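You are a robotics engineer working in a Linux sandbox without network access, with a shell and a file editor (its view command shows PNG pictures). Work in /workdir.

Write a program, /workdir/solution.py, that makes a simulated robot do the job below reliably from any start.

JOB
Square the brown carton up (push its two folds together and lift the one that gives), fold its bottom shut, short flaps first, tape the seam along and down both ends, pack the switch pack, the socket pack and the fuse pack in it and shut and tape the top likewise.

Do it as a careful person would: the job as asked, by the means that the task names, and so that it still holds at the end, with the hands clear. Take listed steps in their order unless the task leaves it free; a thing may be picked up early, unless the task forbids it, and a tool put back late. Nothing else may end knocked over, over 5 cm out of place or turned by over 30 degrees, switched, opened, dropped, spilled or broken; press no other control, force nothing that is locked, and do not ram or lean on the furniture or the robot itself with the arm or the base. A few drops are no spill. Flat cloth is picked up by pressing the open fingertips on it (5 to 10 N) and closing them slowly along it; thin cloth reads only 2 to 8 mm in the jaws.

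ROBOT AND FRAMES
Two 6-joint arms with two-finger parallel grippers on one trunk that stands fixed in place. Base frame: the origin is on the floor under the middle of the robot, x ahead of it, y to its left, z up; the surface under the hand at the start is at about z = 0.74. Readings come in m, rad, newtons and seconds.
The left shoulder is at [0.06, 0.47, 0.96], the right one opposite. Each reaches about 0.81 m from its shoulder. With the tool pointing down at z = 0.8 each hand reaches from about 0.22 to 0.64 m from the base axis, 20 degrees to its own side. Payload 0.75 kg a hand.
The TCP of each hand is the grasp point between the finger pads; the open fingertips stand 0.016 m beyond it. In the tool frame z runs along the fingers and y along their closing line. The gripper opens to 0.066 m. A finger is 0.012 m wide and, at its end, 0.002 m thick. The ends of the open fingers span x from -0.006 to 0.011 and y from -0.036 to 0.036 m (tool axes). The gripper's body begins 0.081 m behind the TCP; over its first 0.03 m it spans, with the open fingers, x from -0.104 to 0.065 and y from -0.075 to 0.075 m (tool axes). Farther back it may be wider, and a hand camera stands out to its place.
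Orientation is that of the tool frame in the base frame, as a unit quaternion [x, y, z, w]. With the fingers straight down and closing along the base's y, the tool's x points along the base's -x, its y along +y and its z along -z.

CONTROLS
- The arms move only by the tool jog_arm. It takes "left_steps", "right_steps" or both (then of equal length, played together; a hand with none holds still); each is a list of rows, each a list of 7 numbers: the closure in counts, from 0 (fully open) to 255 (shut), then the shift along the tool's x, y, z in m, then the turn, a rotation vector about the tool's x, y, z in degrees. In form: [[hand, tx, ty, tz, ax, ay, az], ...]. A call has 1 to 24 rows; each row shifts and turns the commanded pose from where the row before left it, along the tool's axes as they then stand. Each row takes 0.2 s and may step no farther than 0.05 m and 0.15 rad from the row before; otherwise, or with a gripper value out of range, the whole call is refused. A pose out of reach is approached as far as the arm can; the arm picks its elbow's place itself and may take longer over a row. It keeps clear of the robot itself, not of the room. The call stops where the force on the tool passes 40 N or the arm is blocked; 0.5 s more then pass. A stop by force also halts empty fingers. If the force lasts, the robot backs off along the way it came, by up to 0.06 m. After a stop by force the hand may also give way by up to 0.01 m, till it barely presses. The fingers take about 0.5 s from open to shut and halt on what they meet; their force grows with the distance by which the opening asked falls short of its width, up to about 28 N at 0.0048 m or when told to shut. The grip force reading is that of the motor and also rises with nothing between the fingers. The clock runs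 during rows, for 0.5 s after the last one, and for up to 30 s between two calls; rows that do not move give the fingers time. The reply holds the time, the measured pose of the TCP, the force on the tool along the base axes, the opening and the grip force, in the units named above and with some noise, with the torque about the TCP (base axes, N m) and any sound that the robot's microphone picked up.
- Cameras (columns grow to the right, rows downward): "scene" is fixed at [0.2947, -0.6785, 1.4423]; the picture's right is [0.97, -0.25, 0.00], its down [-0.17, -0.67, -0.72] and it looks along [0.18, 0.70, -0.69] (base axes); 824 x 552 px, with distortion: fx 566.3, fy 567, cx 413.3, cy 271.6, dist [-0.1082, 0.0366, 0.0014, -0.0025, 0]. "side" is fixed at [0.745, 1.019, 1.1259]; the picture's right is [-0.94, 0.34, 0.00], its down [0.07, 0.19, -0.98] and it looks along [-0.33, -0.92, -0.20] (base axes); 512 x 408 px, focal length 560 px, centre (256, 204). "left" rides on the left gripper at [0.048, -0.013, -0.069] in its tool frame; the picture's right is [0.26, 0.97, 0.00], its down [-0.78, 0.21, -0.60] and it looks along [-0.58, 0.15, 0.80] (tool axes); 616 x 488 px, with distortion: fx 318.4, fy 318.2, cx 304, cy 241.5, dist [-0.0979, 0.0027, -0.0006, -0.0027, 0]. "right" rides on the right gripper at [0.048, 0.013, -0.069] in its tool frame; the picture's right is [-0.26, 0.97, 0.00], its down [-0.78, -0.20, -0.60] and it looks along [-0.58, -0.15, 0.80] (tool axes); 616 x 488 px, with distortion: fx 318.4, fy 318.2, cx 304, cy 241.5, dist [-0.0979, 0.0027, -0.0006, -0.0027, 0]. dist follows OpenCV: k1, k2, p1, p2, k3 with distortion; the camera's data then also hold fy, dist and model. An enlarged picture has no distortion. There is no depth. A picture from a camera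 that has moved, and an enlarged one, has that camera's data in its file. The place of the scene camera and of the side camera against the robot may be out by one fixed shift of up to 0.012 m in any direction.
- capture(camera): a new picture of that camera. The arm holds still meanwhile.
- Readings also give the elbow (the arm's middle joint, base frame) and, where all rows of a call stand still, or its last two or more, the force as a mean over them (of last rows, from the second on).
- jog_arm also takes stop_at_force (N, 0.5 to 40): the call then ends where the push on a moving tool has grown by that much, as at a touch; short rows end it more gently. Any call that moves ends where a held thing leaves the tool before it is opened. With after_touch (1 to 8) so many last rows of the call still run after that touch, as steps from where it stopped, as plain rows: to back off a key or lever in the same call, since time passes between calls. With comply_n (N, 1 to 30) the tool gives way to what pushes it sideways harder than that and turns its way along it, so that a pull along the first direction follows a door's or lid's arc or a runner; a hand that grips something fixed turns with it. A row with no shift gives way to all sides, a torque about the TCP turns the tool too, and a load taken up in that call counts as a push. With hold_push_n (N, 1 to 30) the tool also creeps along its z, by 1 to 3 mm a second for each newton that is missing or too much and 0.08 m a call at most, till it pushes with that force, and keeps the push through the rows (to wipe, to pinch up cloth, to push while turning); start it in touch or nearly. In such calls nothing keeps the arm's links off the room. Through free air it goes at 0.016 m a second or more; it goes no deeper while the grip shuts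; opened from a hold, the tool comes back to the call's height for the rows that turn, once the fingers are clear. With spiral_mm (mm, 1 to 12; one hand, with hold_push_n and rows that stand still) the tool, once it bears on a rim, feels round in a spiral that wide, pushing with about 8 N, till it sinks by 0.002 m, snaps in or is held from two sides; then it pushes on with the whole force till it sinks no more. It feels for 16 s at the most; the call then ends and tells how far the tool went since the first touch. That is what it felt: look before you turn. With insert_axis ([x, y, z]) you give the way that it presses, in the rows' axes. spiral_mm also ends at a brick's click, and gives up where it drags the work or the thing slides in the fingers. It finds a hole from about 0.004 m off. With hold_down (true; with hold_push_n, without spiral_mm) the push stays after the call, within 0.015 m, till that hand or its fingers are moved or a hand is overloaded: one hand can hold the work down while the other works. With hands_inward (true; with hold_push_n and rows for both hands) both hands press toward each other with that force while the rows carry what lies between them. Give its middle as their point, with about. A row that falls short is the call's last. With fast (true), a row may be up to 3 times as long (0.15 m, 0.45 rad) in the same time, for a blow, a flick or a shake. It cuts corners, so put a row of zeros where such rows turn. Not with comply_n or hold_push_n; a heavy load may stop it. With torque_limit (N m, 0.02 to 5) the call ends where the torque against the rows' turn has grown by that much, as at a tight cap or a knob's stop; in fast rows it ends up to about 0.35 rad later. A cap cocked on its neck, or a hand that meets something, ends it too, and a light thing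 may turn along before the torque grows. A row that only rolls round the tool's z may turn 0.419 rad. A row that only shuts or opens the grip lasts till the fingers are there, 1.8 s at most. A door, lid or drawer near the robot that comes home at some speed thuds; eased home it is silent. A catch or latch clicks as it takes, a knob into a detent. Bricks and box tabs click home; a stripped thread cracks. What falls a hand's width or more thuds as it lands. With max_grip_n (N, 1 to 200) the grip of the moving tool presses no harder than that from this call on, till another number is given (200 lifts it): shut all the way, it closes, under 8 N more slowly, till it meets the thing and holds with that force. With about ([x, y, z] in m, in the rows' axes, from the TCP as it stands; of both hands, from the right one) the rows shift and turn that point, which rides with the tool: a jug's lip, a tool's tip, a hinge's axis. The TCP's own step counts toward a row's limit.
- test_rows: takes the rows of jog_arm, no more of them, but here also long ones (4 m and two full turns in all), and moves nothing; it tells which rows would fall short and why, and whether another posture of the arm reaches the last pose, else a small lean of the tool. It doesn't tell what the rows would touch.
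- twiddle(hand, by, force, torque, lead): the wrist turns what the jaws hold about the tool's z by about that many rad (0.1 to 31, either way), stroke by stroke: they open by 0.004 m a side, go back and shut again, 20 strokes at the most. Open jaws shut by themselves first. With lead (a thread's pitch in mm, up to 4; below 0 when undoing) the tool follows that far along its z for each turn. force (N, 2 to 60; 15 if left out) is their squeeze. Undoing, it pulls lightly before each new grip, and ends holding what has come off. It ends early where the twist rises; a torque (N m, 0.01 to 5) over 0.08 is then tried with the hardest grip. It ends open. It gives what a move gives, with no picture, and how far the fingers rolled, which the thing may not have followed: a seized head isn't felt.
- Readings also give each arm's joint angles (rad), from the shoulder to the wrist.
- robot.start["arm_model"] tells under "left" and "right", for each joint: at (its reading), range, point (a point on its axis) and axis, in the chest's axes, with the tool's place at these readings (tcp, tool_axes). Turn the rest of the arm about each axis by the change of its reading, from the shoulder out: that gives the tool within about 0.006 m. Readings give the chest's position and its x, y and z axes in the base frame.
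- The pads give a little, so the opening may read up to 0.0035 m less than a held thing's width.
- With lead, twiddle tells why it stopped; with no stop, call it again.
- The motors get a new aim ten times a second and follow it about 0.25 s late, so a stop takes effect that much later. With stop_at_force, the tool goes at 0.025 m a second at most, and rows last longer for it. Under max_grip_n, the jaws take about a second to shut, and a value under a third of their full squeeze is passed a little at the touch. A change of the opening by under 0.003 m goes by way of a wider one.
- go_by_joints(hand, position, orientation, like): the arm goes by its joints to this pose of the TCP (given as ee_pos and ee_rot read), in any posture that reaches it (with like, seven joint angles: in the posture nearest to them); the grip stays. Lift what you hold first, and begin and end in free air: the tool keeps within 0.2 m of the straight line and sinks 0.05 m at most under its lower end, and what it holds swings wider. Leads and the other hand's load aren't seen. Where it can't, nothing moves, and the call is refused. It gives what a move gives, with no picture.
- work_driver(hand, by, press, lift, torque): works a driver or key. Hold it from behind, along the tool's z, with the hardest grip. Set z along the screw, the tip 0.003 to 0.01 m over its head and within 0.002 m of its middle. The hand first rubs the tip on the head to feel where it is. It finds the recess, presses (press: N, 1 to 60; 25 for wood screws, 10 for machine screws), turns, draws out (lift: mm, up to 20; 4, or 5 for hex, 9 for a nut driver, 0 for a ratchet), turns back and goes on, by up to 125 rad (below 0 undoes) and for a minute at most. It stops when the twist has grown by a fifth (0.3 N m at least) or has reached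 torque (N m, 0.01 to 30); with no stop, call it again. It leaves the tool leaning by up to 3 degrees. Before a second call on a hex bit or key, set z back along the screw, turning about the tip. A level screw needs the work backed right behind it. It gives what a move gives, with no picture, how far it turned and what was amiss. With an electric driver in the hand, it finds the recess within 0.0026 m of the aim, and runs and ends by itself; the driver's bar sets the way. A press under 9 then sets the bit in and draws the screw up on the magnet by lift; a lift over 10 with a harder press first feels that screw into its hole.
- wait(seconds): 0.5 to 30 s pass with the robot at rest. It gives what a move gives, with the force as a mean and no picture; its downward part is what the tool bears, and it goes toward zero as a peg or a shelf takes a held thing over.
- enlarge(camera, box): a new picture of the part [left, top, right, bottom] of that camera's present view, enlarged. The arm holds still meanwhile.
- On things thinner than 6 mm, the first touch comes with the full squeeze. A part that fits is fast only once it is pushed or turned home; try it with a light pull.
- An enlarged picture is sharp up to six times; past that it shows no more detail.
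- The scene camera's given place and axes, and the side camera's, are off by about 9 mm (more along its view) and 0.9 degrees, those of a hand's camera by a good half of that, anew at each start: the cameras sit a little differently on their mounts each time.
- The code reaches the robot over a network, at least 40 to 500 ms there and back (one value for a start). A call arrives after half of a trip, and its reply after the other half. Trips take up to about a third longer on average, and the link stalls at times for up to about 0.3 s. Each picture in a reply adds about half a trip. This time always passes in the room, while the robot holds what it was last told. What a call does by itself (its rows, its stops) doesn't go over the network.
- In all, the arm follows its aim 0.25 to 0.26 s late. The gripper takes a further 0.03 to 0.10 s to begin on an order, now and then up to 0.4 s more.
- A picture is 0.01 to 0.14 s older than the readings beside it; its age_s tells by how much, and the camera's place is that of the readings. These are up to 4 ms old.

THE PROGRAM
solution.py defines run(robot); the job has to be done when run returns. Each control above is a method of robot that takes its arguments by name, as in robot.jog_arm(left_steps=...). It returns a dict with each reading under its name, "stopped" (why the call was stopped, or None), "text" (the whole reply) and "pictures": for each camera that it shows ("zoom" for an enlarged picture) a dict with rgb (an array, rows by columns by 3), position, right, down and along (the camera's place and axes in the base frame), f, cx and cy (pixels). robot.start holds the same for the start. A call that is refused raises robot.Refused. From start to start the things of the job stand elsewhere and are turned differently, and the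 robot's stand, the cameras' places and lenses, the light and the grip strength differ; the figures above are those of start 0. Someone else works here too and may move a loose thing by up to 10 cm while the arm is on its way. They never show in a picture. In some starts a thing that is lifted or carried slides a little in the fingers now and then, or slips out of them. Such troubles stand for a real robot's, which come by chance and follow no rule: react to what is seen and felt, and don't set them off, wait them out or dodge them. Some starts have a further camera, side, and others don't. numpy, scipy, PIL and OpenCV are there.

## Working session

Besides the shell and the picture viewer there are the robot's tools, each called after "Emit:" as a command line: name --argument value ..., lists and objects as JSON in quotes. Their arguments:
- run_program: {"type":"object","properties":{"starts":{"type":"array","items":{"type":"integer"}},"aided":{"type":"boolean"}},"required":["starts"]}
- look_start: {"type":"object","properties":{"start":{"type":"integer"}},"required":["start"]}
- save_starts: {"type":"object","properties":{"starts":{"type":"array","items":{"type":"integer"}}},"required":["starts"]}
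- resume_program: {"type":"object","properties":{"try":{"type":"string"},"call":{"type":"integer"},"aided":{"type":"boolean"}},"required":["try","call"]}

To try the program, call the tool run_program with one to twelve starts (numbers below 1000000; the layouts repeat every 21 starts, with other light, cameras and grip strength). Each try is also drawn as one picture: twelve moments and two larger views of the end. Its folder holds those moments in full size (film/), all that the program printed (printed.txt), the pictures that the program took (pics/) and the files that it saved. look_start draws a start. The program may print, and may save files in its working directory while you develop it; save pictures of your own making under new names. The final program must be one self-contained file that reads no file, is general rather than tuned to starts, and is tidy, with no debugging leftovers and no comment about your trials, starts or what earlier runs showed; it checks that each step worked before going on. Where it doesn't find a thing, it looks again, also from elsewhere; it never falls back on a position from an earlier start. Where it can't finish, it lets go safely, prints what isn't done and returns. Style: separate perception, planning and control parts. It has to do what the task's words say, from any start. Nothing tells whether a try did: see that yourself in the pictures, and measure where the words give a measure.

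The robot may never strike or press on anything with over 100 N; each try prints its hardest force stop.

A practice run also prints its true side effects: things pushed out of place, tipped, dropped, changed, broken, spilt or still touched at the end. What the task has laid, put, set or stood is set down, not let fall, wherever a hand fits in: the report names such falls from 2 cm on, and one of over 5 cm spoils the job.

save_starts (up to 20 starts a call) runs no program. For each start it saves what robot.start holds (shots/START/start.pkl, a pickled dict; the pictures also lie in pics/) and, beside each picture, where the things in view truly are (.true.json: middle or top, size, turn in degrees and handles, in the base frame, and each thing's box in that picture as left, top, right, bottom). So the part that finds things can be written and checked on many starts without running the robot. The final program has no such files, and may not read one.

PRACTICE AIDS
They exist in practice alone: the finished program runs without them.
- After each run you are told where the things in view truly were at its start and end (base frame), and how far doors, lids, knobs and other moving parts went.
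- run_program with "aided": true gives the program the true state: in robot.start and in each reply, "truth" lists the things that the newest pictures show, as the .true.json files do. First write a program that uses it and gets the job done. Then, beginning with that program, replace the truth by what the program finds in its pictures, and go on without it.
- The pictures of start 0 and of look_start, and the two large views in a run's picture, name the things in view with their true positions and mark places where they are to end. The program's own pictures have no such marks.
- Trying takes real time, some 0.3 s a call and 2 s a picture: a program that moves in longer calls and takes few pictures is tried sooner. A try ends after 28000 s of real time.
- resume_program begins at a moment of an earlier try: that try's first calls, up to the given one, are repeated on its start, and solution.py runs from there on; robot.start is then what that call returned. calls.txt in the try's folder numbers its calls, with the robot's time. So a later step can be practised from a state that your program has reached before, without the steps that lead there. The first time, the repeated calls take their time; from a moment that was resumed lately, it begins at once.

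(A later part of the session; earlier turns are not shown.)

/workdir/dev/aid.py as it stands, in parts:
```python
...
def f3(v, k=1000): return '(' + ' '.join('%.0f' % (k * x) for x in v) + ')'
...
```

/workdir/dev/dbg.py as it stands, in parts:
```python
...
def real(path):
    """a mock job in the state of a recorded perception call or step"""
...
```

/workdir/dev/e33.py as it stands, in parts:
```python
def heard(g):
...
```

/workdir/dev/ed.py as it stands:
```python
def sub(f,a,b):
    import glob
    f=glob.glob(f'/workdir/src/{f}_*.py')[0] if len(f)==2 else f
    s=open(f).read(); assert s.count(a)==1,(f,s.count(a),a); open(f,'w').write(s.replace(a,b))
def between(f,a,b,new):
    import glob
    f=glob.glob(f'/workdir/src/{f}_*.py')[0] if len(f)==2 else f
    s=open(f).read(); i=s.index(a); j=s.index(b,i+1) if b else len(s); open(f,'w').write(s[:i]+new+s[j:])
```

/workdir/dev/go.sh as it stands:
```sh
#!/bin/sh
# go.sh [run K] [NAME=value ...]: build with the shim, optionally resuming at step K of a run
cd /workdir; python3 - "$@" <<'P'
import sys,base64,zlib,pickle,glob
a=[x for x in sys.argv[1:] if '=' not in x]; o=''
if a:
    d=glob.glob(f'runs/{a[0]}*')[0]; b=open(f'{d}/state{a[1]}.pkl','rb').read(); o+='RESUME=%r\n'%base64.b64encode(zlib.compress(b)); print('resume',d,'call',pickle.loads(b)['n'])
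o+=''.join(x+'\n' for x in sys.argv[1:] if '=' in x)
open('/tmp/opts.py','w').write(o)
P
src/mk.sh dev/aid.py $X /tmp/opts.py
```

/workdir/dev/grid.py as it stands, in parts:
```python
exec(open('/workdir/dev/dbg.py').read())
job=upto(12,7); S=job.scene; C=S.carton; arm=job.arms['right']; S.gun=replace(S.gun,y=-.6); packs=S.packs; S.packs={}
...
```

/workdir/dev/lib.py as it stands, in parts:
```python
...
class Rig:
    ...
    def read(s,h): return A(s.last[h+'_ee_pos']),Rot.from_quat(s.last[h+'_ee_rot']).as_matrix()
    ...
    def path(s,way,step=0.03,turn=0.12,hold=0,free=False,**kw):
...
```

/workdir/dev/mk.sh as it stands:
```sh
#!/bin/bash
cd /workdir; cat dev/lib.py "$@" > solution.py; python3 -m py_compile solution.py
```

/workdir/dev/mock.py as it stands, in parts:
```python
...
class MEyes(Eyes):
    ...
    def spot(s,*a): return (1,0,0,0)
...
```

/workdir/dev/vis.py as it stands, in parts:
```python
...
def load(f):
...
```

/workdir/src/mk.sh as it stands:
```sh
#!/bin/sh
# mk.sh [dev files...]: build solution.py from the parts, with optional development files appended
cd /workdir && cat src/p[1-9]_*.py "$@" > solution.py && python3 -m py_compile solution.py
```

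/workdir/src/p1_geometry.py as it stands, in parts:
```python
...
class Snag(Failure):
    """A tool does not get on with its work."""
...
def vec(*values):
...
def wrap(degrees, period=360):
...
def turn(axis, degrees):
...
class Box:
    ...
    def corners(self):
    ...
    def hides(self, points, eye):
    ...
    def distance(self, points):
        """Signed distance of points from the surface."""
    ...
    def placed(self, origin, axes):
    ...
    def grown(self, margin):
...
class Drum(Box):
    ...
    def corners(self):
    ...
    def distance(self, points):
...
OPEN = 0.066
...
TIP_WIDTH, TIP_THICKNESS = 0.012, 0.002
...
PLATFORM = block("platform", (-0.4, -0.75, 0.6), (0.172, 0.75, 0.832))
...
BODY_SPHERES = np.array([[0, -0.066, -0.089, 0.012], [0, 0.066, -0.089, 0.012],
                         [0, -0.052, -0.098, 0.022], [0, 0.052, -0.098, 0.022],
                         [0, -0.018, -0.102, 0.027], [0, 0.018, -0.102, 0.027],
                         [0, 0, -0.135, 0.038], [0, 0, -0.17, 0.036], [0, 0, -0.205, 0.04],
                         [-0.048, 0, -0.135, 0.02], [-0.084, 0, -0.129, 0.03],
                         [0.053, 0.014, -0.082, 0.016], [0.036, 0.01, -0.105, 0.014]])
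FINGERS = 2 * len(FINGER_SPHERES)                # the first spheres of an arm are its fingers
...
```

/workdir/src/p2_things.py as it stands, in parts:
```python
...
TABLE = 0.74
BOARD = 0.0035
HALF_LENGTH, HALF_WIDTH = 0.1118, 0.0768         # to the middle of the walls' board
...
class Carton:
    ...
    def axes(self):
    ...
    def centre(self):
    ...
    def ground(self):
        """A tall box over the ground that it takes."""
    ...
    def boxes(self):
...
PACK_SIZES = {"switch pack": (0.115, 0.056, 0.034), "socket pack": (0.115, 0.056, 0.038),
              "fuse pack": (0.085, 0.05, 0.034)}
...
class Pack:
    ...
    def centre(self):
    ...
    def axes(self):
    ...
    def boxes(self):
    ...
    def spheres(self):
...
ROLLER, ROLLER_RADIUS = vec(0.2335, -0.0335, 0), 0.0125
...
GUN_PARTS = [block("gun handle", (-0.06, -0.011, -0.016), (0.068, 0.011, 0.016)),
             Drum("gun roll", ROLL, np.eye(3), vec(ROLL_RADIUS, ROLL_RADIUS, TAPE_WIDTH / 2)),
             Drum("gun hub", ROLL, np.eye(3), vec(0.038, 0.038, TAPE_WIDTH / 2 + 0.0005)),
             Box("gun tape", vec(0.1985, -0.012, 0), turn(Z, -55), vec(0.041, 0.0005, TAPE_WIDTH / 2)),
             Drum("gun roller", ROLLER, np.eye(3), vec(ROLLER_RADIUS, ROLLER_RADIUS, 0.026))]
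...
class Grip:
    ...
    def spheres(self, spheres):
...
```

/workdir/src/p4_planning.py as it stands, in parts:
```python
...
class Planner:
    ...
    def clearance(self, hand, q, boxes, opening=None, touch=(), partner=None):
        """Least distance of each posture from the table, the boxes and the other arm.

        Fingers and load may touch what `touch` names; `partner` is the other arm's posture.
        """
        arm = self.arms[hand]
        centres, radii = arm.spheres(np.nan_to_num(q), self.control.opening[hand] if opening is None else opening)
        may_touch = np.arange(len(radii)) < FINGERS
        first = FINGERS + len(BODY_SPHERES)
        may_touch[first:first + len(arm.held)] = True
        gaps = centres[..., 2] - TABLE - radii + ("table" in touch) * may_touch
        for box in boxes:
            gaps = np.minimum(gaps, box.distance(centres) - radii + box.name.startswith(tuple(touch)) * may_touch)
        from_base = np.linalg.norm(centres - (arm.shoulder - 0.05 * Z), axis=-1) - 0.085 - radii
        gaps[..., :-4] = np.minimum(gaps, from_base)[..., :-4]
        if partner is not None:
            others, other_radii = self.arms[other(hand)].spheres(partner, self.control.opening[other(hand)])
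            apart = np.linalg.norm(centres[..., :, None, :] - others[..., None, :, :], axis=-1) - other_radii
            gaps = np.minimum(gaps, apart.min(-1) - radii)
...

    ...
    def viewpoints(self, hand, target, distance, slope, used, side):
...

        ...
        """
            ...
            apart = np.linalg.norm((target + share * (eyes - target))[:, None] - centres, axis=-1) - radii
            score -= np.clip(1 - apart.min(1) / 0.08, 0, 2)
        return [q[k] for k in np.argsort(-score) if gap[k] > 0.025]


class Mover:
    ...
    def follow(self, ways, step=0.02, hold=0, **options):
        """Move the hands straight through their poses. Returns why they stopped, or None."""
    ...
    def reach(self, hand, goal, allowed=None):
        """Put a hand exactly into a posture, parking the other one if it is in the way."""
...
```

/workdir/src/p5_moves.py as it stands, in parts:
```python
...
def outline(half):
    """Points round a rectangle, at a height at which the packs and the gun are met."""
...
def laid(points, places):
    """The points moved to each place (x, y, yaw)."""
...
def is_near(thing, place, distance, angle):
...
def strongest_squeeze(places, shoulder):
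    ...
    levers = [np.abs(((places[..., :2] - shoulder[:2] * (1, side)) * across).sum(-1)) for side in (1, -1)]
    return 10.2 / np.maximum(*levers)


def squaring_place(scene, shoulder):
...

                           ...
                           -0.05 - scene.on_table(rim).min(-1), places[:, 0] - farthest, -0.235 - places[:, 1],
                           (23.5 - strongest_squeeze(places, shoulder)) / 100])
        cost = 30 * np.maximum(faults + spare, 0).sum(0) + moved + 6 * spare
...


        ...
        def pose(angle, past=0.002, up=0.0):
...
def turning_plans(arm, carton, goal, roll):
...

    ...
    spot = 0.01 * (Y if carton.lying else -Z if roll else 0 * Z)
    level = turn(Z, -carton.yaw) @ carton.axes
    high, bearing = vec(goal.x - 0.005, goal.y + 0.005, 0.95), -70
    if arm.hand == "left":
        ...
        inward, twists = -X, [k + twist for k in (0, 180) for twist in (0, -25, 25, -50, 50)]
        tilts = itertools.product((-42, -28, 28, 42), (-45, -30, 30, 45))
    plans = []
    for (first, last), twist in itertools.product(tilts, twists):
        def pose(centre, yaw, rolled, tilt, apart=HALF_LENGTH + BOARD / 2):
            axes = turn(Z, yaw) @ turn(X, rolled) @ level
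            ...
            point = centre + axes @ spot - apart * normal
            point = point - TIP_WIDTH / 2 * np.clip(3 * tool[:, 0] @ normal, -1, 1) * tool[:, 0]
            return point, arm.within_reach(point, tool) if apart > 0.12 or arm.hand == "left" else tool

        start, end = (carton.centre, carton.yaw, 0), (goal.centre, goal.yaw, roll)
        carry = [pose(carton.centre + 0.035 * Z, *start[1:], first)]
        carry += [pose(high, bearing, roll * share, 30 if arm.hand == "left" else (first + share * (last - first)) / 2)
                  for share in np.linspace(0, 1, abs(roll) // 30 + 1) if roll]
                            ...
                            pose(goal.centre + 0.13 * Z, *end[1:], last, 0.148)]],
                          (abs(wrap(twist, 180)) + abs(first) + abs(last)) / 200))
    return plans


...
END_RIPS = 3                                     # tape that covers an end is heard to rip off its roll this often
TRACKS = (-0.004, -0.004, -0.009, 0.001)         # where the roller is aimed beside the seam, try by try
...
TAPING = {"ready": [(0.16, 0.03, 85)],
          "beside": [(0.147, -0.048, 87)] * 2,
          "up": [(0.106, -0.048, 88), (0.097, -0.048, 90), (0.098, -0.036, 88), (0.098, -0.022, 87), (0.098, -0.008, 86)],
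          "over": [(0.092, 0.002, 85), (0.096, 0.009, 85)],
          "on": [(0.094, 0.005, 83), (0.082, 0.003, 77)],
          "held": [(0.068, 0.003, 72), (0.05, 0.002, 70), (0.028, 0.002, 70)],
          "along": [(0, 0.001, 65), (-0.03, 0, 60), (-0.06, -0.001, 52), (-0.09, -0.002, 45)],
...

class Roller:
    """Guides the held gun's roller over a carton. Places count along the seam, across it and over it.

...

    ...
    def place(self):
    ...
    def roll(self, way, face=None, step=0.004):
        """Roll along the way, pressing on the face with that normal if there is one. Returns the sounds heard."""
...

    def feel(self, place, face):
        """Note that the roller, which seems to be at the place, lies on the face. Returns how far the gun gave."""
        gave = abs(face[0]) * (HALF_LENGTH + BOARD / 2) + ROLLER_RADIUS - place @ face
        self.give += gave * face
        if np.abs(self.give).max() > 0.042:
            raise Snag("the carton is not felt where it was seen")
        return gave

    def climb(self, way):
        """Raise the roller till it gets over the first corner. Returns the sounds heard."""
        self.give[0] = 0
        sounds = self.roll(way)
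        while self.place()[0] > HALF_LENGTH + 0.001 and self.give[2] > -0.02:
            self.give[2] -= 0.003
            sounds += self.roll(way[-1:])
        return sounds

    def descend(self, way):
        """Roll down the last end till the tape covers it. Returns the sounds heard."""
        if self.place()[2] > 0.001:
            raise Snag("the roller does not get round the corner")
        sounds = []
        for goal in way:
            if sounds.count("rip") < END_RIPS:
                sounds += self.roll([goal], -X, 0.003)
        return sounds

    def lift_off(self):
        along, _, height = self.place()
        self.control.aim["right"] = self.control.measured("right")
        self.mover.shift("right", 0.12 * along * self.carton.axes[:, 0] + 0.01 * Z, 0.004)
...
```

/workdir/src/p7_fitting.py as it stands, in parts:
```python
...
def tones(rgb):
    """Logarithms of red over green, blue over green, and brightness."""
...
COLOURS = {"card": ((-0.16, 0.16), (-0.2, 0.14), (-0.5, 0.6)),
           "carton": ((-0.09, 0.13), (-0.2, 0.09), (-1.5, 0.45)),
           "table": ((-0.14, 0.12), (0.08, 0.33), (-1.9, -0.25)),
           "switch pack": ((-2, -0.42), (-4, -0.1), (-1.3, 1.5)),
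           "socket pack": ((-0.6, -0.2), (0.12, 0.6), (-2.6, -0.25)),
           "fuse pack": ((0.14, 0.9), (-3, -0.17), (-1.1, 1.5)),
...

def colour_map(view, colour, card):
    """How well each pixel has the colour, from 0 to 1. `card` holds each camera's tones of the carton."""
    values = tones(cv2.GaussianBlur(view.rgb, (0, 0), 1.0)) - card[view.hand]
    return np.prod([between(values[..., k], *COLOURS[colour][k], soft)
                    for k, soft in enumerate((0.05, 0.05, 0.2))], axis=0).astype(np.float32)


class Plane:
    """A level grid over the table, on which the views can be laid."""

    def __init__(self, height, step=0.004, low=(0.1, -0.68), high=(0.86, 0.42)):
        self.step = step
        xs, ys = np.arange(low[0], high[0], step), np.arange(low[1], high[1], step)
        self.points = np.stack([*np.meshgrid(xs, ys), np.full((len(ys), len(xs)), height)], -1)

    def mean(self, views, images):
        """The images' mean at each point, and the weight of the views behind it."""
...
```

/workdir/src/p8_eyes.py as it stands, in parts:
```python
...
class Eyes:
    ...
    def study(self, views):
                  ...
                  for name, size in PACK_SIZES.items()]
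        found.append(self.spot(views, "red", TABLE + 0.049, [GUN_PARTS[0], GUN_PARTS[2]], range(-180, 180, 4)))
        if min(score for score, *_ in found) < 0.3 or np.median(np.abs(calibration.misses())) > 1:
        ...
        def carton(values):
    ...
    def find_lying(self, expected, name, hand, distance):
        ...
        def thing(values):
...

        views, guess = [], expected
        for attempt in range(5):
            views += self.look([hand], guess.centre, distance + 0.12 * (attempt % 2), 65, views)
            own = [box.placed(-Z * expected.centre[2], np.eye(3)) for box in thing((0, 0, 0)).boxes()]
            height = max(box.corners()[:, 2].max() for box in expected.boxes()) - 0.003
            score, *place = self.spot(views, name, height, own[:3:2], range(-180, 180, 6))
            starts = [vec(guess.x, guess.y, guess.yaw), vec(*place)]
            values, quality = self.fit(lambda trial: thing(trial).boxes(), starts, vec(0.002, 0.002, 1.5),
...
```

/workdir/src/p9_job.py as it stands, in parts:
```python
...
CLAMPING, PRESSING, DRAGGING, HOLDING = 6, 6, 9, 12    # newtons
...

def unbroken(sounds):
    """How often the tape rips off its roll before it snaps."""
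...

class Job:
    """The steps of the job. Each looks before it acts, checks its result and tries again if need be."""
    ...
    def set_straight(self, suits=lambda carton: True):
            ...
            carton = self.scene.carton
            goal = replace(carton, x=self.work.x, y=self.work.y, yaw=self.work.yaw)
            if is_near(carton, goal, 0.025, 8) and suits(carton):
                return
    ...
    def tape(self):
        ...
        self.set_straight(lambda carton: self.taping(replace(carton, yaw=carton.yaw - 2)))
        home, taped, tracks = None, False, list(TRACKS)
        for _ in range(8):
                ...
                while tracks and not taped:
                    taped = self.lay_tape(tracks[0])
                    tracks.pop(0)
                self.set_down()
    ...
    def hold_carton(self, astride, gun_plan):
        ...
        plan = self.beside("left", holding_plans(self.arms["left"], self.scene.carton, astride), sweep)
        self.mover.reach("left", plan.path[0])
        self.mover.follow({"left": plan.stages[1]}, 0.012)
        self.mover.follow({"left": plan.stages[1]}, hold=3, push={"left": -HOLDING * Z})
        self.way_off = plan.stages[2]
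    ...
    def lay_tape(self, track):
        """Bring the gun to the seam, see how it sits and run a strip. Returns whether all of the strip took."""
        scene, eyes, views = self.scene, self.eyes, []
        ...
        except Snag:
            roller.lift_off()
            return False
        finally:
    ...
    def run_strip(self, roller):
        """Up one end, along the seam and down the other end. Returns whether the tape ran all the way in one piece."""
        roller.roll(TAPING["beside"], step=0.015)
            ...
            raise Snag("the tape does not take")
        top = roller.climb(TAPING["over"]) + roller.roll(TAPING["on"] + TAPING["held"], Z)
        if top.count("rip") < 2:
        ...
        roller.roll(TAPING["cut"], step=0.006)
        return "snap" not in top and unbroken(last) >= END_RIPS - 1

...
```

```bash
cd /workdir; cat dev/dbg.py | head -50; sed -n 186,222p src/p1_geometry.py; grep -n "carry" runs/077_start23/log.txt | cut -c1-220
```

```text
__name__='x'
exec(open('/workdir/dev/mock.py').read())
Control,Eyes=MControl,MEyes
def upto(n,k):
    global N; N=n; job=Job(FakeRobot)
    for name,f in job.steps()[:k]: f()
    return job
def why(job,h,plans,without=(),touch=(),opening=OPEN,n=6):
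    arm=job.arms[h]; out=[]; boxes=job.scene.boxes(without)
    for i,p in enumerate(plans):
        P,T=interpolate([x for s in p.stages for x in s])
        for fl in (False,True):
            q=arm.joints(P,T,fl); m=joint_margin(q); k=m.argmin(); jump=np.nanmax(np.abs(np.diff(q,axis=0)),initial=0)
            g=[(job.planner.clearance(h,q,[b] if b else [],opening,touch).min(),b.name if b else 'table') for b in [None]+boxes]; g=min(g,key=lambda x:x[0])
            kk=job.planner.clearance(h,q,boxes,opening,touch).argmin()
            out.append((min(m.min(),.6-jump),i,fl,k,len(q),q[k],g,kk))
    out.sort(key=lambda o:-o[0])
    for o in out[:n]: print(h,'m %.2f'%o[0],o[1:5],o[5],'gap %.3f'%o[6][0],o[6][1],o[7])
def real(path):
    """a mock job in the state of a recorded perception call or step"""
    d=pickle.load(open(glob.glob('/workdir/runs/'+path)[-1] if '*' in path else '/workdir/runs/'+path,'rb')); job=Job(FakeRobot); job.scene.__dict__.update(unplain(d['scene']).__dict__)
    for h in HANDS: a=job.arms[h]; a.offsets,a.seat,a.camera,_=d['arms'][h]
    got=unplain(d.get('got'))
    if isinstance(got,Carton): job.scene.carton=got
    if 'work' in d: job.work=unplain(d['work'])
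    return job
def plot(scenes,name='a',extra=None):
    ims=[]
    for i,S in enumerate(scenes):
        im=np.full((300,400,3),255,np.uint8); px=lambda p:np.int32(np.c_[(.42-p[:,1]),(.87-p[:,0])]/.0025)
        cv2.fillConvexPoly(im,cv2.convexHull(px(S.table.corners())),(220,220,220))
        for b in S.boxes(('leaflet','beyond')):
            col={'sw':(0,200,0),'so':(0,0,0),'fu':(255,140,0),'gu':(255,0,0),'ca':(150,100,50)}.get(b.name[:2],(100,100,100)); cv2.polylines(im,[cv2.convexHull(px(b.corners()))],True,col)
        if extra: cv2.putText(im,str(extra[i]),(5,20),0,.6,(0,0,255),1)
        ims.append(im)
    sheet(ims,min(4,len(ims)),400,name)
OPEN = 0.066
TIP = vec(0.002, 0, 0.016)                       # middle of the fingertips, from the TCP
TIP_WIDTH, TIP_THICKNESS = 0.012, 0.002
UPPER_ARM, FOREARM, HAND = math.hypot(0.3, 0.06), 0.3, 0.2
ELBOW_BEND = math.atan2(0.06, 0.3)
JOINT_RANGE = np.array([[-3.054, 3.054], [-1.815, 1.2217], [0.035, 3.107],
                        [-3.054, 3.054], [-1.8326, 2.199], [-3.054, 3.054]])
PLATFORM = block("platform", (-0.4, -0.75, 0.6), (0.172, 0.75, 0.832))

# Spheres (x, y, z, radius) in the tool's frame; a finger's y counts from its pad.
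FINGER_SPHERES = np.array([[0.002, 0.002, 0.010, 0.007], [0.002, 0.003, -0.003, 0.009],
                           [0.000, 0.005, -0.020, 0.013], [0.000, 0.006, -0.040, 0.018],
                           [0.000, 0.006, -0.064, 0.024]])
BODY_SPHERES = np.array([[0, -0.066, -0.089, 0.012], [0, 0.066, -0.089, 0.012],
                         [0, -0.052, -0.098, 0.022], [0, 0.052, -0.098, 0.022],
                         [0, -0.018, -0.102, 0.027], [0, 0.018, -0.102, 0.027],
                         [0, 0, -0.135, 0.038], [0, 0, -0.17, 0.036], [0, 0, -0.205, 0.04],
                         [-0.048, 0, -0.135, 0.02], [-0.084, 0, -0.129, 0.03],
                         [0.053, 0.014, -0.082, 0.016], [0.036, 0.01, -0.105, 0.014]])
FINGERS = 2 * len(FINGER_SPHERES)                # the first spheres of an arm are its fingers


def other(hand):
    return HANDS[1 - HANDS.index(hand)]


class Arm:
    """Kinematics of one arm. Joint angles are as read; offsets and seat make poses true."""

    def __init__(self, hand):
        self.hand = hand
        self.mirror = -1 if hand == "left" else 1
        self.shoulder = vec(0.06, -0.47 * self.mirror, 0.96)
        self.offsets = np.zeros(6)
        self.seat = (np.zeros(3), np.eye(3))     # shift and turn of the whole arm on the trunk
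        self.camera = None                       # (position, axes) in the tool's frame
        self.load = (0.0, np.zeros(3))           # mass held, and its centre in the tool's frame
165:150 t357 jog_ begin:2076<carry L24(529 -67 1061) F(-8 7 1) w0 | (447 -212 819) y-85 h-0 u0 c92 (0 0 0 0)
166:151 t359 jog_ begin:2076<carry L6(440 -64 944) F(-10 9 -0) w0 | (447 -212 819) y-85 h-0 u0 c92 (0 0 0 0)
167:152 t362 jog_ begin:2076<carry R10(462 -358 946) F(-10 2 2) w66 | (447 -212 819) y-85 h-0 u0 c92 (0 0 0 0)
168:153 t365 jog_ carry:2248<turn_over L7(442 -77 825) F(-9 7 3) w0 R7(461 -345 826) F(-9 1 4) w66 | (447 -212 819) y-85 h-0 u0 c92 (0 0 0 0)
169:154 t366 jog_ carry:2249<turn_over L5(445 -95 826) F(-12 10 4) w0 R5(459 -327 824) F(9 -2 -6) w66 | (447 -212 819) y-85 h-0 u0 c92 (0 0 0 0)
170:155 t368 jog_ carry:2250<turn_over L5(445 -96 826) F(-11 17 4) w0 R5(459 -327 824) F(2 -6 -4) w66 | (447 -212 819) y-85 h-0 u0 c90 (0 0 0 0)
171:156 t374 jog_ carry:2251<turn_over L24(403 27 950) F(-4 8 2) w0 R24(486 -189 953) F(12 -3 -6) w66 | (432 -83 949) y-67 h-64 u-1 c90 (0 0 0 0)
172:157 t377 jog_ carry:2251<turn_over L10(354 -10 902) F(-8 11 3) w0 R10(538 -153 904) F(-7 -5 1) w66 | (440 -79 907) y-31 h-84 u-0 c82 (0 0 0 0)
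173:158 t379 jog_ carry:2252<turn_over L7(357 -10 864) F(-1 -1 3) w0 R7(529 -145 861) F(-2 -3 3) w66 | (444 -67 867) y-24 h-89 u-1 c61 (0 0 0 0)
174:159 t381 jog_ carry:2254<turn_over L3(346 1 860) F(5 -6 -6) w0 R3(551 -165 863) F(-15 -3 2) w66 | (444 -65 866) y-26 h-90 u0 c66 (0 0 0 0)
175:160 t384 jog_ carry:2255<turn_over L8(331 13 991) F(-0 -0 -4) w0 R8(564 -176 991) F(-0 1 -5) w66 | (444 -65 866) y-26 h-90 u0 c66 (0 0 0 0)
181:TROUBLE Failure('the hands cannot turn the carton over') [('<lambda>', 2041), ('turn_over', 2224), ('set_straight', 2233), ('carry', 2245)]
```

```bash
cd /workdir; cat > /tmp/t.py <<'E'
exec(open('/workdir/dev/dbg.py').read())
import sys
for run in sorted(glob.glob('runs/07[5-7]*/state2.pkl')):
    job=real(run[5:]); carton=job.scene.carton
    goal = replace(job.work, upper=carton.upper, lower=carton.lower, corner=carton.corner)
    J=pickle.load(open(run.replace('state2','joints'),'rb'))
    n=[int(l.split()[0]) for l in open(run.replace('state2.pkl','log.txt')) if 'jog_ carry' in l][:5]
    o=''
    for h,q,*_,k in J:
        if k in (n[2],n[4]):
            c=carton if k==n[2] else goal
            p,T=job.arms[h].pose(q); cs,rs=job.arms[h].spheres(q,OPEN*(h=='right'))
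            g=np.min([b.distance(cs)-rs for b in c.boxes()],0)[FINGERS:]
            o+=' %s y%s z%s gap%.0f@%d'%(h[0],f3(T[:,1]@c.axes,10),f3(T[:,2]@c.axes,10),1000*g.min(),g.argmin()) if h=='right' else ' l%.0f'%(1000*g.min())
    print(run[5:16],o)
E
OMP_NUM_THREADS=1 python3 /tmp/t.py
```

```text
076_start15  l74 r y(-0 9 4) z(-7 -3 6) gap31@10 l65 r y(0 9 4) z(-9 2 -4) gap47@11
076_start22  l74 r y(0 9 4) z(-9 -2 4) gap63@10 l66 r y(0 9 4) z(-9 2 -4) gap43@11
076_start32  l74 r y(-0 6 8) z(-9 -4 3) gap71@10 l65 r y(0 6 8) z(-9 4 -3) gap44@11
077_start23  l75 r y(-0 6 8) z(-9 -4 3) gap71@10 l66 r y(0 6 8) z(-7 5 -4) gap18@11
077_start25  l74 r y(0 9 4) z(-9 -2 4) gap63@10 l64 r y(-0 9 4) z(-9 2 -5) gap46@11
077_start26  l74 r y(-0 9 4) z(-9 -2 4) gap65@10 l65 r y(0 9 4) z(-9 2 -4) gap46@11
077_start27  l75 r y(0 9 4) z(-9 -2 4) gap62@10 l67 r y(-0 9 4) z(-9 2 -4) gap46@11
077_start28  l75 r y(-0 6 8) z(-9 -4 3) gap72@10 l66 r y(0 6 8) z(-9 4 -3) gap45@11
077_start29  l75 r y(-0 9 4) z(-9 -2 4) gap64@10 l65 r y(0 9 4) z(-9 2 -5) gap46@11
```

```bash
cd /workdir; cat > /tmp/t.py <<'E'
exec(open('/workdir/dev/dbg.py').read())
run='runs/077_start23/state2.pkl'
job=real(run[5:]); carton=job.scene.carton
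job2=real(sorted(glob.glob('runs/077_start23/see*carton.pkl'))[-1][5:])
goal = replace(job.work, upper=carton.upper, lower=carton.lower, corner=carton.corner)
print(goal, job2.scene.carton)
pts=laid(outline(goal.ground().half), vec(goal.x, goal.y, goal.yaw))
for b in job2.scene.boxes(('carton',)): print(b.name, round(b.distance(pts).min(),3))
J=pickle.load(open(run.replace('state2','joints'),'rb'))
for h,q,*_,k in J:
    if k in (157,158):
        cs,rs=job.arms[h].spheres(q,OPEN*(h=='right')); c=replace(goal)
        g=np.min([b.distance(cs-(0.04*Z if k==157 else 0))-rs for b in c.boxes()],0); print(h,k,q,f3(g))
E
OMP_NUM_THREADS=1 python3 /tmp/t.py; ls runs/077_start23/film runs/077_start23/pics | tail -8
```

```text
Carton(x=np.float64(0.43958972530709306), y=-0.09, yaw=-40.0, lying=False, corner=91.91310582185456, upper=(0.0, 0.0, 0.0, 0.0), lower=(0.0, 0.0, 0.0, 0.0)) Carton(x=np.float64(0.45095936538632575), y=np.float64(-0.06613883420988009), yaw=np.float64(-26.088464453047738), lying=False, corner=64.43478528800834, upper=(0.0, 0.0, 0.0, 0.0), lower=(0.0, 0.0, 0.0, 0.0))
gun handle 0.244
gun roll 0.24
gun hub 0.256
gun tape 0.329
gun roller 0.396
switch pack 0.099
socket pack 0.206
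fuse pack 0.098
leaflet 0.197
beyond 0.374
platform 0.133
left 157 [ 1.05   0.363  2.016  0.32  -0.32   0.32 ] (2 11 20 32 47 2 11 21 33 47 79 83 76 80 76 77 94 126 152 87 54 98 111 369 343 303 245 205 183 397 411 429 453)
right 157 [0.247 0.819 1.164 1.128 1.39  0.192] (1 8 17 26 37 -1 6 15 24 34 64 67 60 63 58 59 71 98 121 123 135 18 48 200 180 149 107 93 108 247 278 311 346)
left 158 [ 1.048  0.465  2.026  0.268 -0.439  0.391] (-0 9 18 31 45 -0 9 19 31 46 79 81 76 79 75 76 93 125 151 87 54 96 109 357 332 293 236 198 179 387 402 422 447)
right 158 [0.266 0.896 1.174 1.143 1.367 0.117] (-6 -4 6 15 26 -5 -5 4 13 25 54 56 50 52 49 50 62 89 112 113 125 9 39 197 175 143 100 85 100 243 274 307 343)
182_left.json
182_left.png
183_right.json
183_right.png
199_left.json
199_left.png
200_right.json
200_right.png
```

```bash
cd /workdir; cat > /tmp/e.py <<'E'
exec(open('/workdir/dev/ed.py').read())
sub('p5','return 10.2 / np.maximum','return 9.7 / np.maximum')
sub('p5','(23.5 - strongest_squeeze','(24 - strongest_squeeze')
# carry
sub('p5','(-45, -30, 30, 45))','(-45, -37, -30, 30, 37, 45))')
sub('p5','''(abs(wrap(twist, 180)) + abs(first) + abs(last)) / 200))''','''(abs(wrap(twist, 180)) + abs(first) + abs(last)) / 200 + 0.5 * (abs(last) == 45)))''')
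sub('p5','def pose(centre, yaw, rolled, tilt, apart','def pose(centre, yaw, rolled, skew, tilt, apart')
sub('p5','''            point = point - TIP_WIDTH / 2 * np.clip(3 * tool[:, 0] @ normal, -1, 1) * tool[:, 0]
''','''            point = point - TIP_WIDTH / 2 * np.clip(3 * tool[:, 0] @ normal, -1, 1) * tool[:, 0]
            tool = turn(Z, skew) @ tool
''')
sub('p5','start, end = (carton.centre, carton.yaw, 0), (goal.centre, goal.yaw, roll)','start, end = (carton.centre, carton.yaw, 0, sheared), (goal.centre, goal.yaw, roll, 0)')
sub('p5','pose(high, bearing, roll * share, 30 if','pose(high, bearing, roll * share, 0, 30 if')
sub('p5','''    level = turn(Z, -carton.yaw) @ carton.axes
''','''    level, sheared = turn(Z, -carton.yaw) @ carton.axes, 0 if carton.lying or roll else carton.corner - 90
''')
sub('p9','''            goal = replace(carton, x=self.work.x, y=self.work.y, yaw=self.work.yaw)
            if is_near(carton, goal, 0.025, 8) and suits(carton):''','''            goal = replace(self.work, upper=carton.upper, lower=carton.lower)
            if is_near(carton, goal, 0.025, 8) and abs(carton.corner - 90) < 10 and suits(carton):''')
# taping
between('p5','''          "beside": [''','''          "held": [''','''          "beside": [(0.147, -0.049, 87)] * 2,
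          "up": [(0.106, -0.049, 88), (0.097, -0.049, 90), (0.098, -0.043, 89), (0.098, -0.035, 88),
                 (0.098, -0.022, 87), (0.098, -0.011, 86)],
          "over": [(0.094, 0.002, 85), (0.096, 0.011, 85), (0.094, 0.017, 85)],
          "on": [(0.092, 0.005, 83), (0.082, 0.003, 77)],
''')
between('p5','''    def feel(self, place, face):''','''    def descend(self''','''    def feel(self, place, face):
        """Note that the roller, which seems to be at the place, lies on the face. Returns how far the gun gave.

        On the last end the gun swings down as it gives.
        """
        gave = abs(face[0]) * (HALF_LENGTH + BOARD / 2) + ROLLER_RADIUS - place @ face
        self.give += gave * (face - 0.5 * Z * (face[0] < 0))
        if np.abs(self.give).max() > 0.042:
            raise Snag("the carton is not felt where it was seen")
        return gave

    def ascend(self, way):
        """Roll up the first end till the tape covers it."""
        sounds = self.roll(way, X)
        while unbroken(sounds[::-1]) < END_RIPS:
            self.give[2] -= 0.004
            if self.give[2] < -0.014:
                raise Snag("the tape does not take")
            sounds += self.roll(way[-1:], X)

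    def climb(self, way):
        """Raise the roller till it gets over the first corner. Returns the sounds heard."""
        self.give[0] = max(self.give[0] - SPRING_BACK, 0)
        sounds = self.roll(way)
        while self.place()[0] > HALF_LENGTH and self.give[2] > -0.022:
            self.give[2] -= 0.003
            sounds += self.roll(way[-1:])
        return sounds

''')
sub('p5','''class Roller:''','''SPRING_BACK = 0.01                               # so much of the gun's giving is undone when it stops pressing


def unbroken(sounds):
    """How often the tape rips off its roll before it snaps."""
    return list(itertools.takewhile(lambda sound: sound != "snap", sounds)).count("rip")


class Roller:''')
between('p9','def unbroken(sounds):','class Job:','')
between('p9','''        """Up one end, along the seam and down''','''        top = roller.climb''','''        """Up one end, along the seam and down the other end. Returns how often the unbroken tape ripped on that one."""
        roller.roll(TAPING["beside"], step=0.015)
        roller.ascend(TAPING["up"])
''')
sub('p9','''return "snap" not in top and unbroken(last) >= END_RIPS - 1''','''return 0 if "snap" in top else unbroken(last)''')
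sub('p9','''            roller.lift_off()
            return False''','''            roller.lift_off()
            return 0''')
sub('p9','Returns whether all of the strip took."""','Returns what `run_strip` does."""')
sub('p9','home, taped, tracks = None, False, list(TRACKS)','home, rips, taped, tracks = None, 0, False, list(TRACKS)')
sub('p9','''                    taped = self.lay_tape(tracks[0])
''','''                    rips += self.lay_tape(tracks[0])
                    taped = rips >= END_RIPS - 1
''')
sub('p9','''push={"left": -HOLDING * Z})''','''push={"left": push})''')
sub('p9','''        self.mover.reach("left", plan.path[0])
        self.mover.follow({"left": plan.stages[1]}, 0.012)''','''        push = HOLDING * (0.25 * astride * self.scene.carton.axes[:, 0] - Z)
        self.mover.reach("left", plan.path[0])
        self.mover.follow({"left": plan.stages[1]}, 0.012)''')
# platform
sub('p4','''            gaps = np.minimum(gaps, box.distance(centres) - radii + box.name.startswith(tuple(touch)) * may_touch)
''','''            leave = box.name.startswith(tuple(touch)) * may_touch - (box is PLATFORM) * SELF_GUARD * fingers
            gaps = np.minimum(gaps, box.distance(centres) - radii + leave)
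''')
sub('p4','''        may_touch = np.arange(len(radii)) < FINGERS
        first = FINGERS + len(BODY_SPHERES)
''','''        fingers = np.arange(len(radii)) < FINGERS
        may_touch, first = fingers.copy(), FINGERS + len(BODY_SPHERES)
''')
sub('p1','''0.75, 0.832))
''','''0.75, 0.832))
SELF_GUARD = 0.02                                # the robot keeps its fingers this far from its platform
''')
# glare
between('p7','def colour_map(','class Plane:','''def colour_map(view, colour, card):
    """How well each pixel has the colour, from 0 to 1. `card` holds each camera's tones of the carton.

    An overexposed pixel also counts in part for the colour that it would have without the glare.
    """
    def match(rgb):
        values = tones(rgb) - card[view.hand]
        return np.prod([between(values[..., k], *COLOURS[colour][k], soft)
                        for k, soft in enumerate((0.05, 0.05, 0.2))], axis=0)

    rgb = cv2.GaussianBlur(view.rgb, (0, 0), 1.0).astype(np.float32)
    glaring = 0.65 * (rgb.max(-1) > 251) * match(np.maximum(np.where(rgb > 251, 345, rgb) - 60, 0))
    return np.maximum(match(rgb), glaring * (colour in PACK_SIZES)).astype(np.float32)


''')
sub('p4','''            score -= np.clip(1 - apart.min(1) / 0.08, 0, 2)
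''','''            score -= np.clip(1 - apart.min(1) / 0.08, 0, 2)
        if target[2] < TABLE + 0.06 and not self.scene.carton.lying:
            score -= 2 * np.any([box.grown(0.015).hides(eyes, target) for box in self.scene.carton.boxes()], axis=0)
''')
E
python3 /tmp/e.py; grep -n "def hides" -A14 src/p1_geometry.py; grep -n "def grown" -A4 src/p1_geometry.py;  cat dev/mall.sh; grep -n "GUN_PARTS" -A6 src/p2_things.py | head -30
```

```text
137:    def hides(self, points, eye):
138-        start = (points - self.centre) @ self.axes
139-        way = (eye - self.centre) @ self.axes - start + 1e-9
140-        near, far = (-self.core() - start) / way, (self.core() - start) / way
141-        enter, leave = np.minimum(near, far).max(-1), np.maximum(near, far).min(-1)
142-        return (enter < leave) & (leave > 0) & (enter < 1)
143-
144-    def distance(self, points):
145-        """Signed distance of points from the surface."""
146-        over = np.abs((points - self.centre) @ self.axes) - self.half
147-        return np.linalg.norm(np.maximum(over, 0), axis=-1) + np.minimum(over.max(-1), 0)
148-
149-    def placed(self, origin, axes):
150-        return type(self)(self.name, origin + axes @ self.centre, axes @ self.axes, self.half)
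151-
152:    def grown(self, margin):
153-        return replace(self, half=self.half + margin)
154-
155-
156-class Drum(Box):
#!/bin/bash
cd /workdir; export OMP_NUM_THREADS=1
python3 dev/mock.py 0 1 2 3 4 5 6 7 8 9 > /tmp/m1.txt 2>&1 & python3 dev/mock.py 10 11 12 13 14 15 16 17 18 19 > /tmp/m2.txt 2>&1; wait
cat /tmp/m1.txt /tmp/m2.txt | python3 -c "
import sys,re
for part in sys.stdin.read().split('== layout ')[1:]:
    L=part.splitlines(); print(L[0],'slides',sum('slide l' in l or 'slide r' in l for l in L),L[-1][:150])
"
125:GUN_PARTS = [block("gun handle", (-0.06, -0.011, -0.016), (0.068, 0.011, 0.016)),
126-             Drum("gun roll", ROLL, np.eye(3), vec(ROLL_RADIUS, ROLL_RADIUS, TAPE_WIDTH / 2)),
127-             Drum("gun hub", ROLL, np.eye(3), vec(0.038, 0.038, TAPE_WIDTH / 2 + 0.0005)),
128-             Box("gun tape", vec(0.1985, -0.012, 0), turn(Z, -55), vec(0.041, 0.0005, TAPE_WIDTH / 2)),
129-             Drum("gun roller", ROLLER, np.eye(3), vec(ROLLER_RADIUS, ROLLER_RADIUS, 0.026))]
130-GUN_SPHERES = np.array([[-0.045, 0, 0, 0.02], [0, 0, 0, 0.02], [*ROLLER, 0.029], [0.2, -0.01, 0, 0.029]]
131-                       + [[*(ROLL + 0.03 * heading(a)), 0.029] for a in range(0, 360, 60)])
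--
149:        return [box.placed(self.centre, self.axes) for box in GUN_PARTS]
150-
151-
152-@dataclass
153-class Grip:
154-    """The pose of the fingertips in the frame of a thing."""
155-    point: np.ndarray
```

```bash
cd /workdir; sed -i 's/box.grown(0.015).hides/box.grown(0.006).hides/' src/p4_planning.py; sed -n 92,150p src/p2_things.py; src/mk.sh; dev/mall.sh
```

```text
@dataclass(frozen=True)
class Pack:
    name: str
    x: float
    y: float
    yaw: float
    size: tuple
    foot: float = TABLE

    @property
    def centre(self):
        return vec(self.x, self.y, self.foot + self.size[2] / 2)

    @property
    def axes(self):
        return turn(Z, self.yaw)

    def boxes(self):
        return [Box(self.name, self.centre, self.axes, vec(*self.size) / 2)]

    def spheres(self):
        length, width, height = np.array(self.size) / 2
        return np.array([[along, across, 0, height + 0.003] for across in (height - width, width - height)
                         for along in np.linspace(height - length, length - height, 4)])


# The tape gun's frame: origin in the middle of the handle, x toward the nose, z up when it lies.
GUN_HEIGHT = 0.029
ROLL, ROLL_RADIUS = vec(0.1283, 0.0267, 0), 0.054
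ROLLER, ROLLER_RADIUS = vec(0.2335, -0.0335, 0), 0.0125
TAPE_WIDTH, HANDLE_WIDTH = 0.048, 0.022
GUN_MASS, GUN_BALANCE = 0.55, vec(0.12, 0, 0)
GUN_PARTS = [block("gun handle", (-0.06, -0.011, -0.016), (0.068, 0.011, 0.016)),
             Drum("gun roll", ROLL, np.eye(3), vec(ROLL_RADIUS, ROLL_RADIUS, TAPE_WIDTH / 2)),
             Drum("gun hub", ROLL, np.eye(3), vec(0.038, 0.038, TAPE_WIDTH / 2 + 0.0005)),
             Box("gun tape", vec(0.1985, -0.012, 0), turn(Z, -55), vec(0.041, 0.0005, TAPE_WIDTH / 2)),
             Drum("gun roller", ROLLER, np.eye(3), vec(ROLLER_RADIUS, ROLLER_RADIUS, 0.026))]
GUN_SPHERES = np.array([[-0.045, 0, 0, 0.02], [0, 0, 0, 0.02], [*ROLLER, 0.029], [0.2, -0.01, 0, 0.029]]
                       + [[*(ROLL + 0.03 * heading(a)), 0.029] for a in range(0, 360, 60)])


@dataclass(frozen=True)
class Gun:
    x: float
    y: float
    yaw: float

    @property
    def centre(self):
        return vec(self.x, self.y, TABLE + GUN_HEIGHT)

    @property
    def axes(self):
        return turn(Z, self.yaw)

    def boxes(self):
        return [box.placed(self.centre, self.axes) for box in GUN_PARTS]

0 slides 2 ok 20s calls 357 pics 50 robot 858s
1 slides 5 ok 21s calls 377 pics 54 robot 880s
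2 slides 2 ok 21s calls 379 pics 54 robot 895s
3 slides 4 ok 18s calls 369 pics 53 robot 866s
4 slides 3 ok 18s calls 365 pics 53 robot 850s
5 slides 2 ok 17s calls 358 pics 51 robot 850s
6 slides 3 ok 19s calls 361 pics 52 robot 849s
7 slides 1 ok 28s calls 346 pics 49 robot 833s
8 slides 2 ok 19s calls 353 pics 50 robot 835s
9 slides 5 ok 20s calls 377 pics 54 robot 889s
10 slides 4 ok 21s calls 368 pics 53 robot 857s
11 slides 3 ok 18s calls 364 pics 51 robot 851s
12 slides 3 ok 20s calls 365 pics 53 robot 853s
13 slides 4 ok 23s calls 372 pics 53 robot 878s
14 slides 4 ok 18s calls 368 pics 52 robot 868s
15 slides 3 ok 19s calls 361 pics 51 robot 846s
16 slides 6 ok 24s calls 385 pics 56 robot 894s
17 slides 3 ok 22s calls 360 pics 52 robot 833s
18 slides 2 ok 22s calls 356 pics 50 robot 842s
19 slides 1 ok 16s calls 350 pics 48 robot 834s
```

```bash
cd /workdir; cat > /tmp/e.py <<'E'
exec(open('/workdir/dev/ed.py').read())
sub('p2','''GUN_SPHERES = np''','''GUN_RED_PARTS = [GUN_PARTS[0], GUN_PARTS[2]]
GUN_SPHERES = np''')
sub('p8','[GUN_PARTS[0], GUN_PARTS[2]]','GUN_RED_PARTS')
sub('p8','''            own = [box.placed(-Z * expected.centre[2], np.eye(3)) for box in thing((0, 0, 0)).boxes()]
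            height = max(box.corners()[:, 2].max() for box in expected.boxes()) - 0.003
            score, *place = self.spot(views, name, height, own[:3:2], range(-180, 180, 6))
''','''            score, *place = self.spot(views, name, height, footprint, range(-180, 180, 6))
''')
sub('p8','''        views, guess = [], expected
''','''        footprint = GUN_RED_PARTS if name == "gun" else thing((0, 0, 0)).boxes()
        height = max(box.corners()[:, 2].max() for box in expected.boxes()) - 0.003
        views, guess = [], expected
''')
E
python3 /tmp/e.py; dev/go.sh TRUST=True
```

```text
(no output)
```

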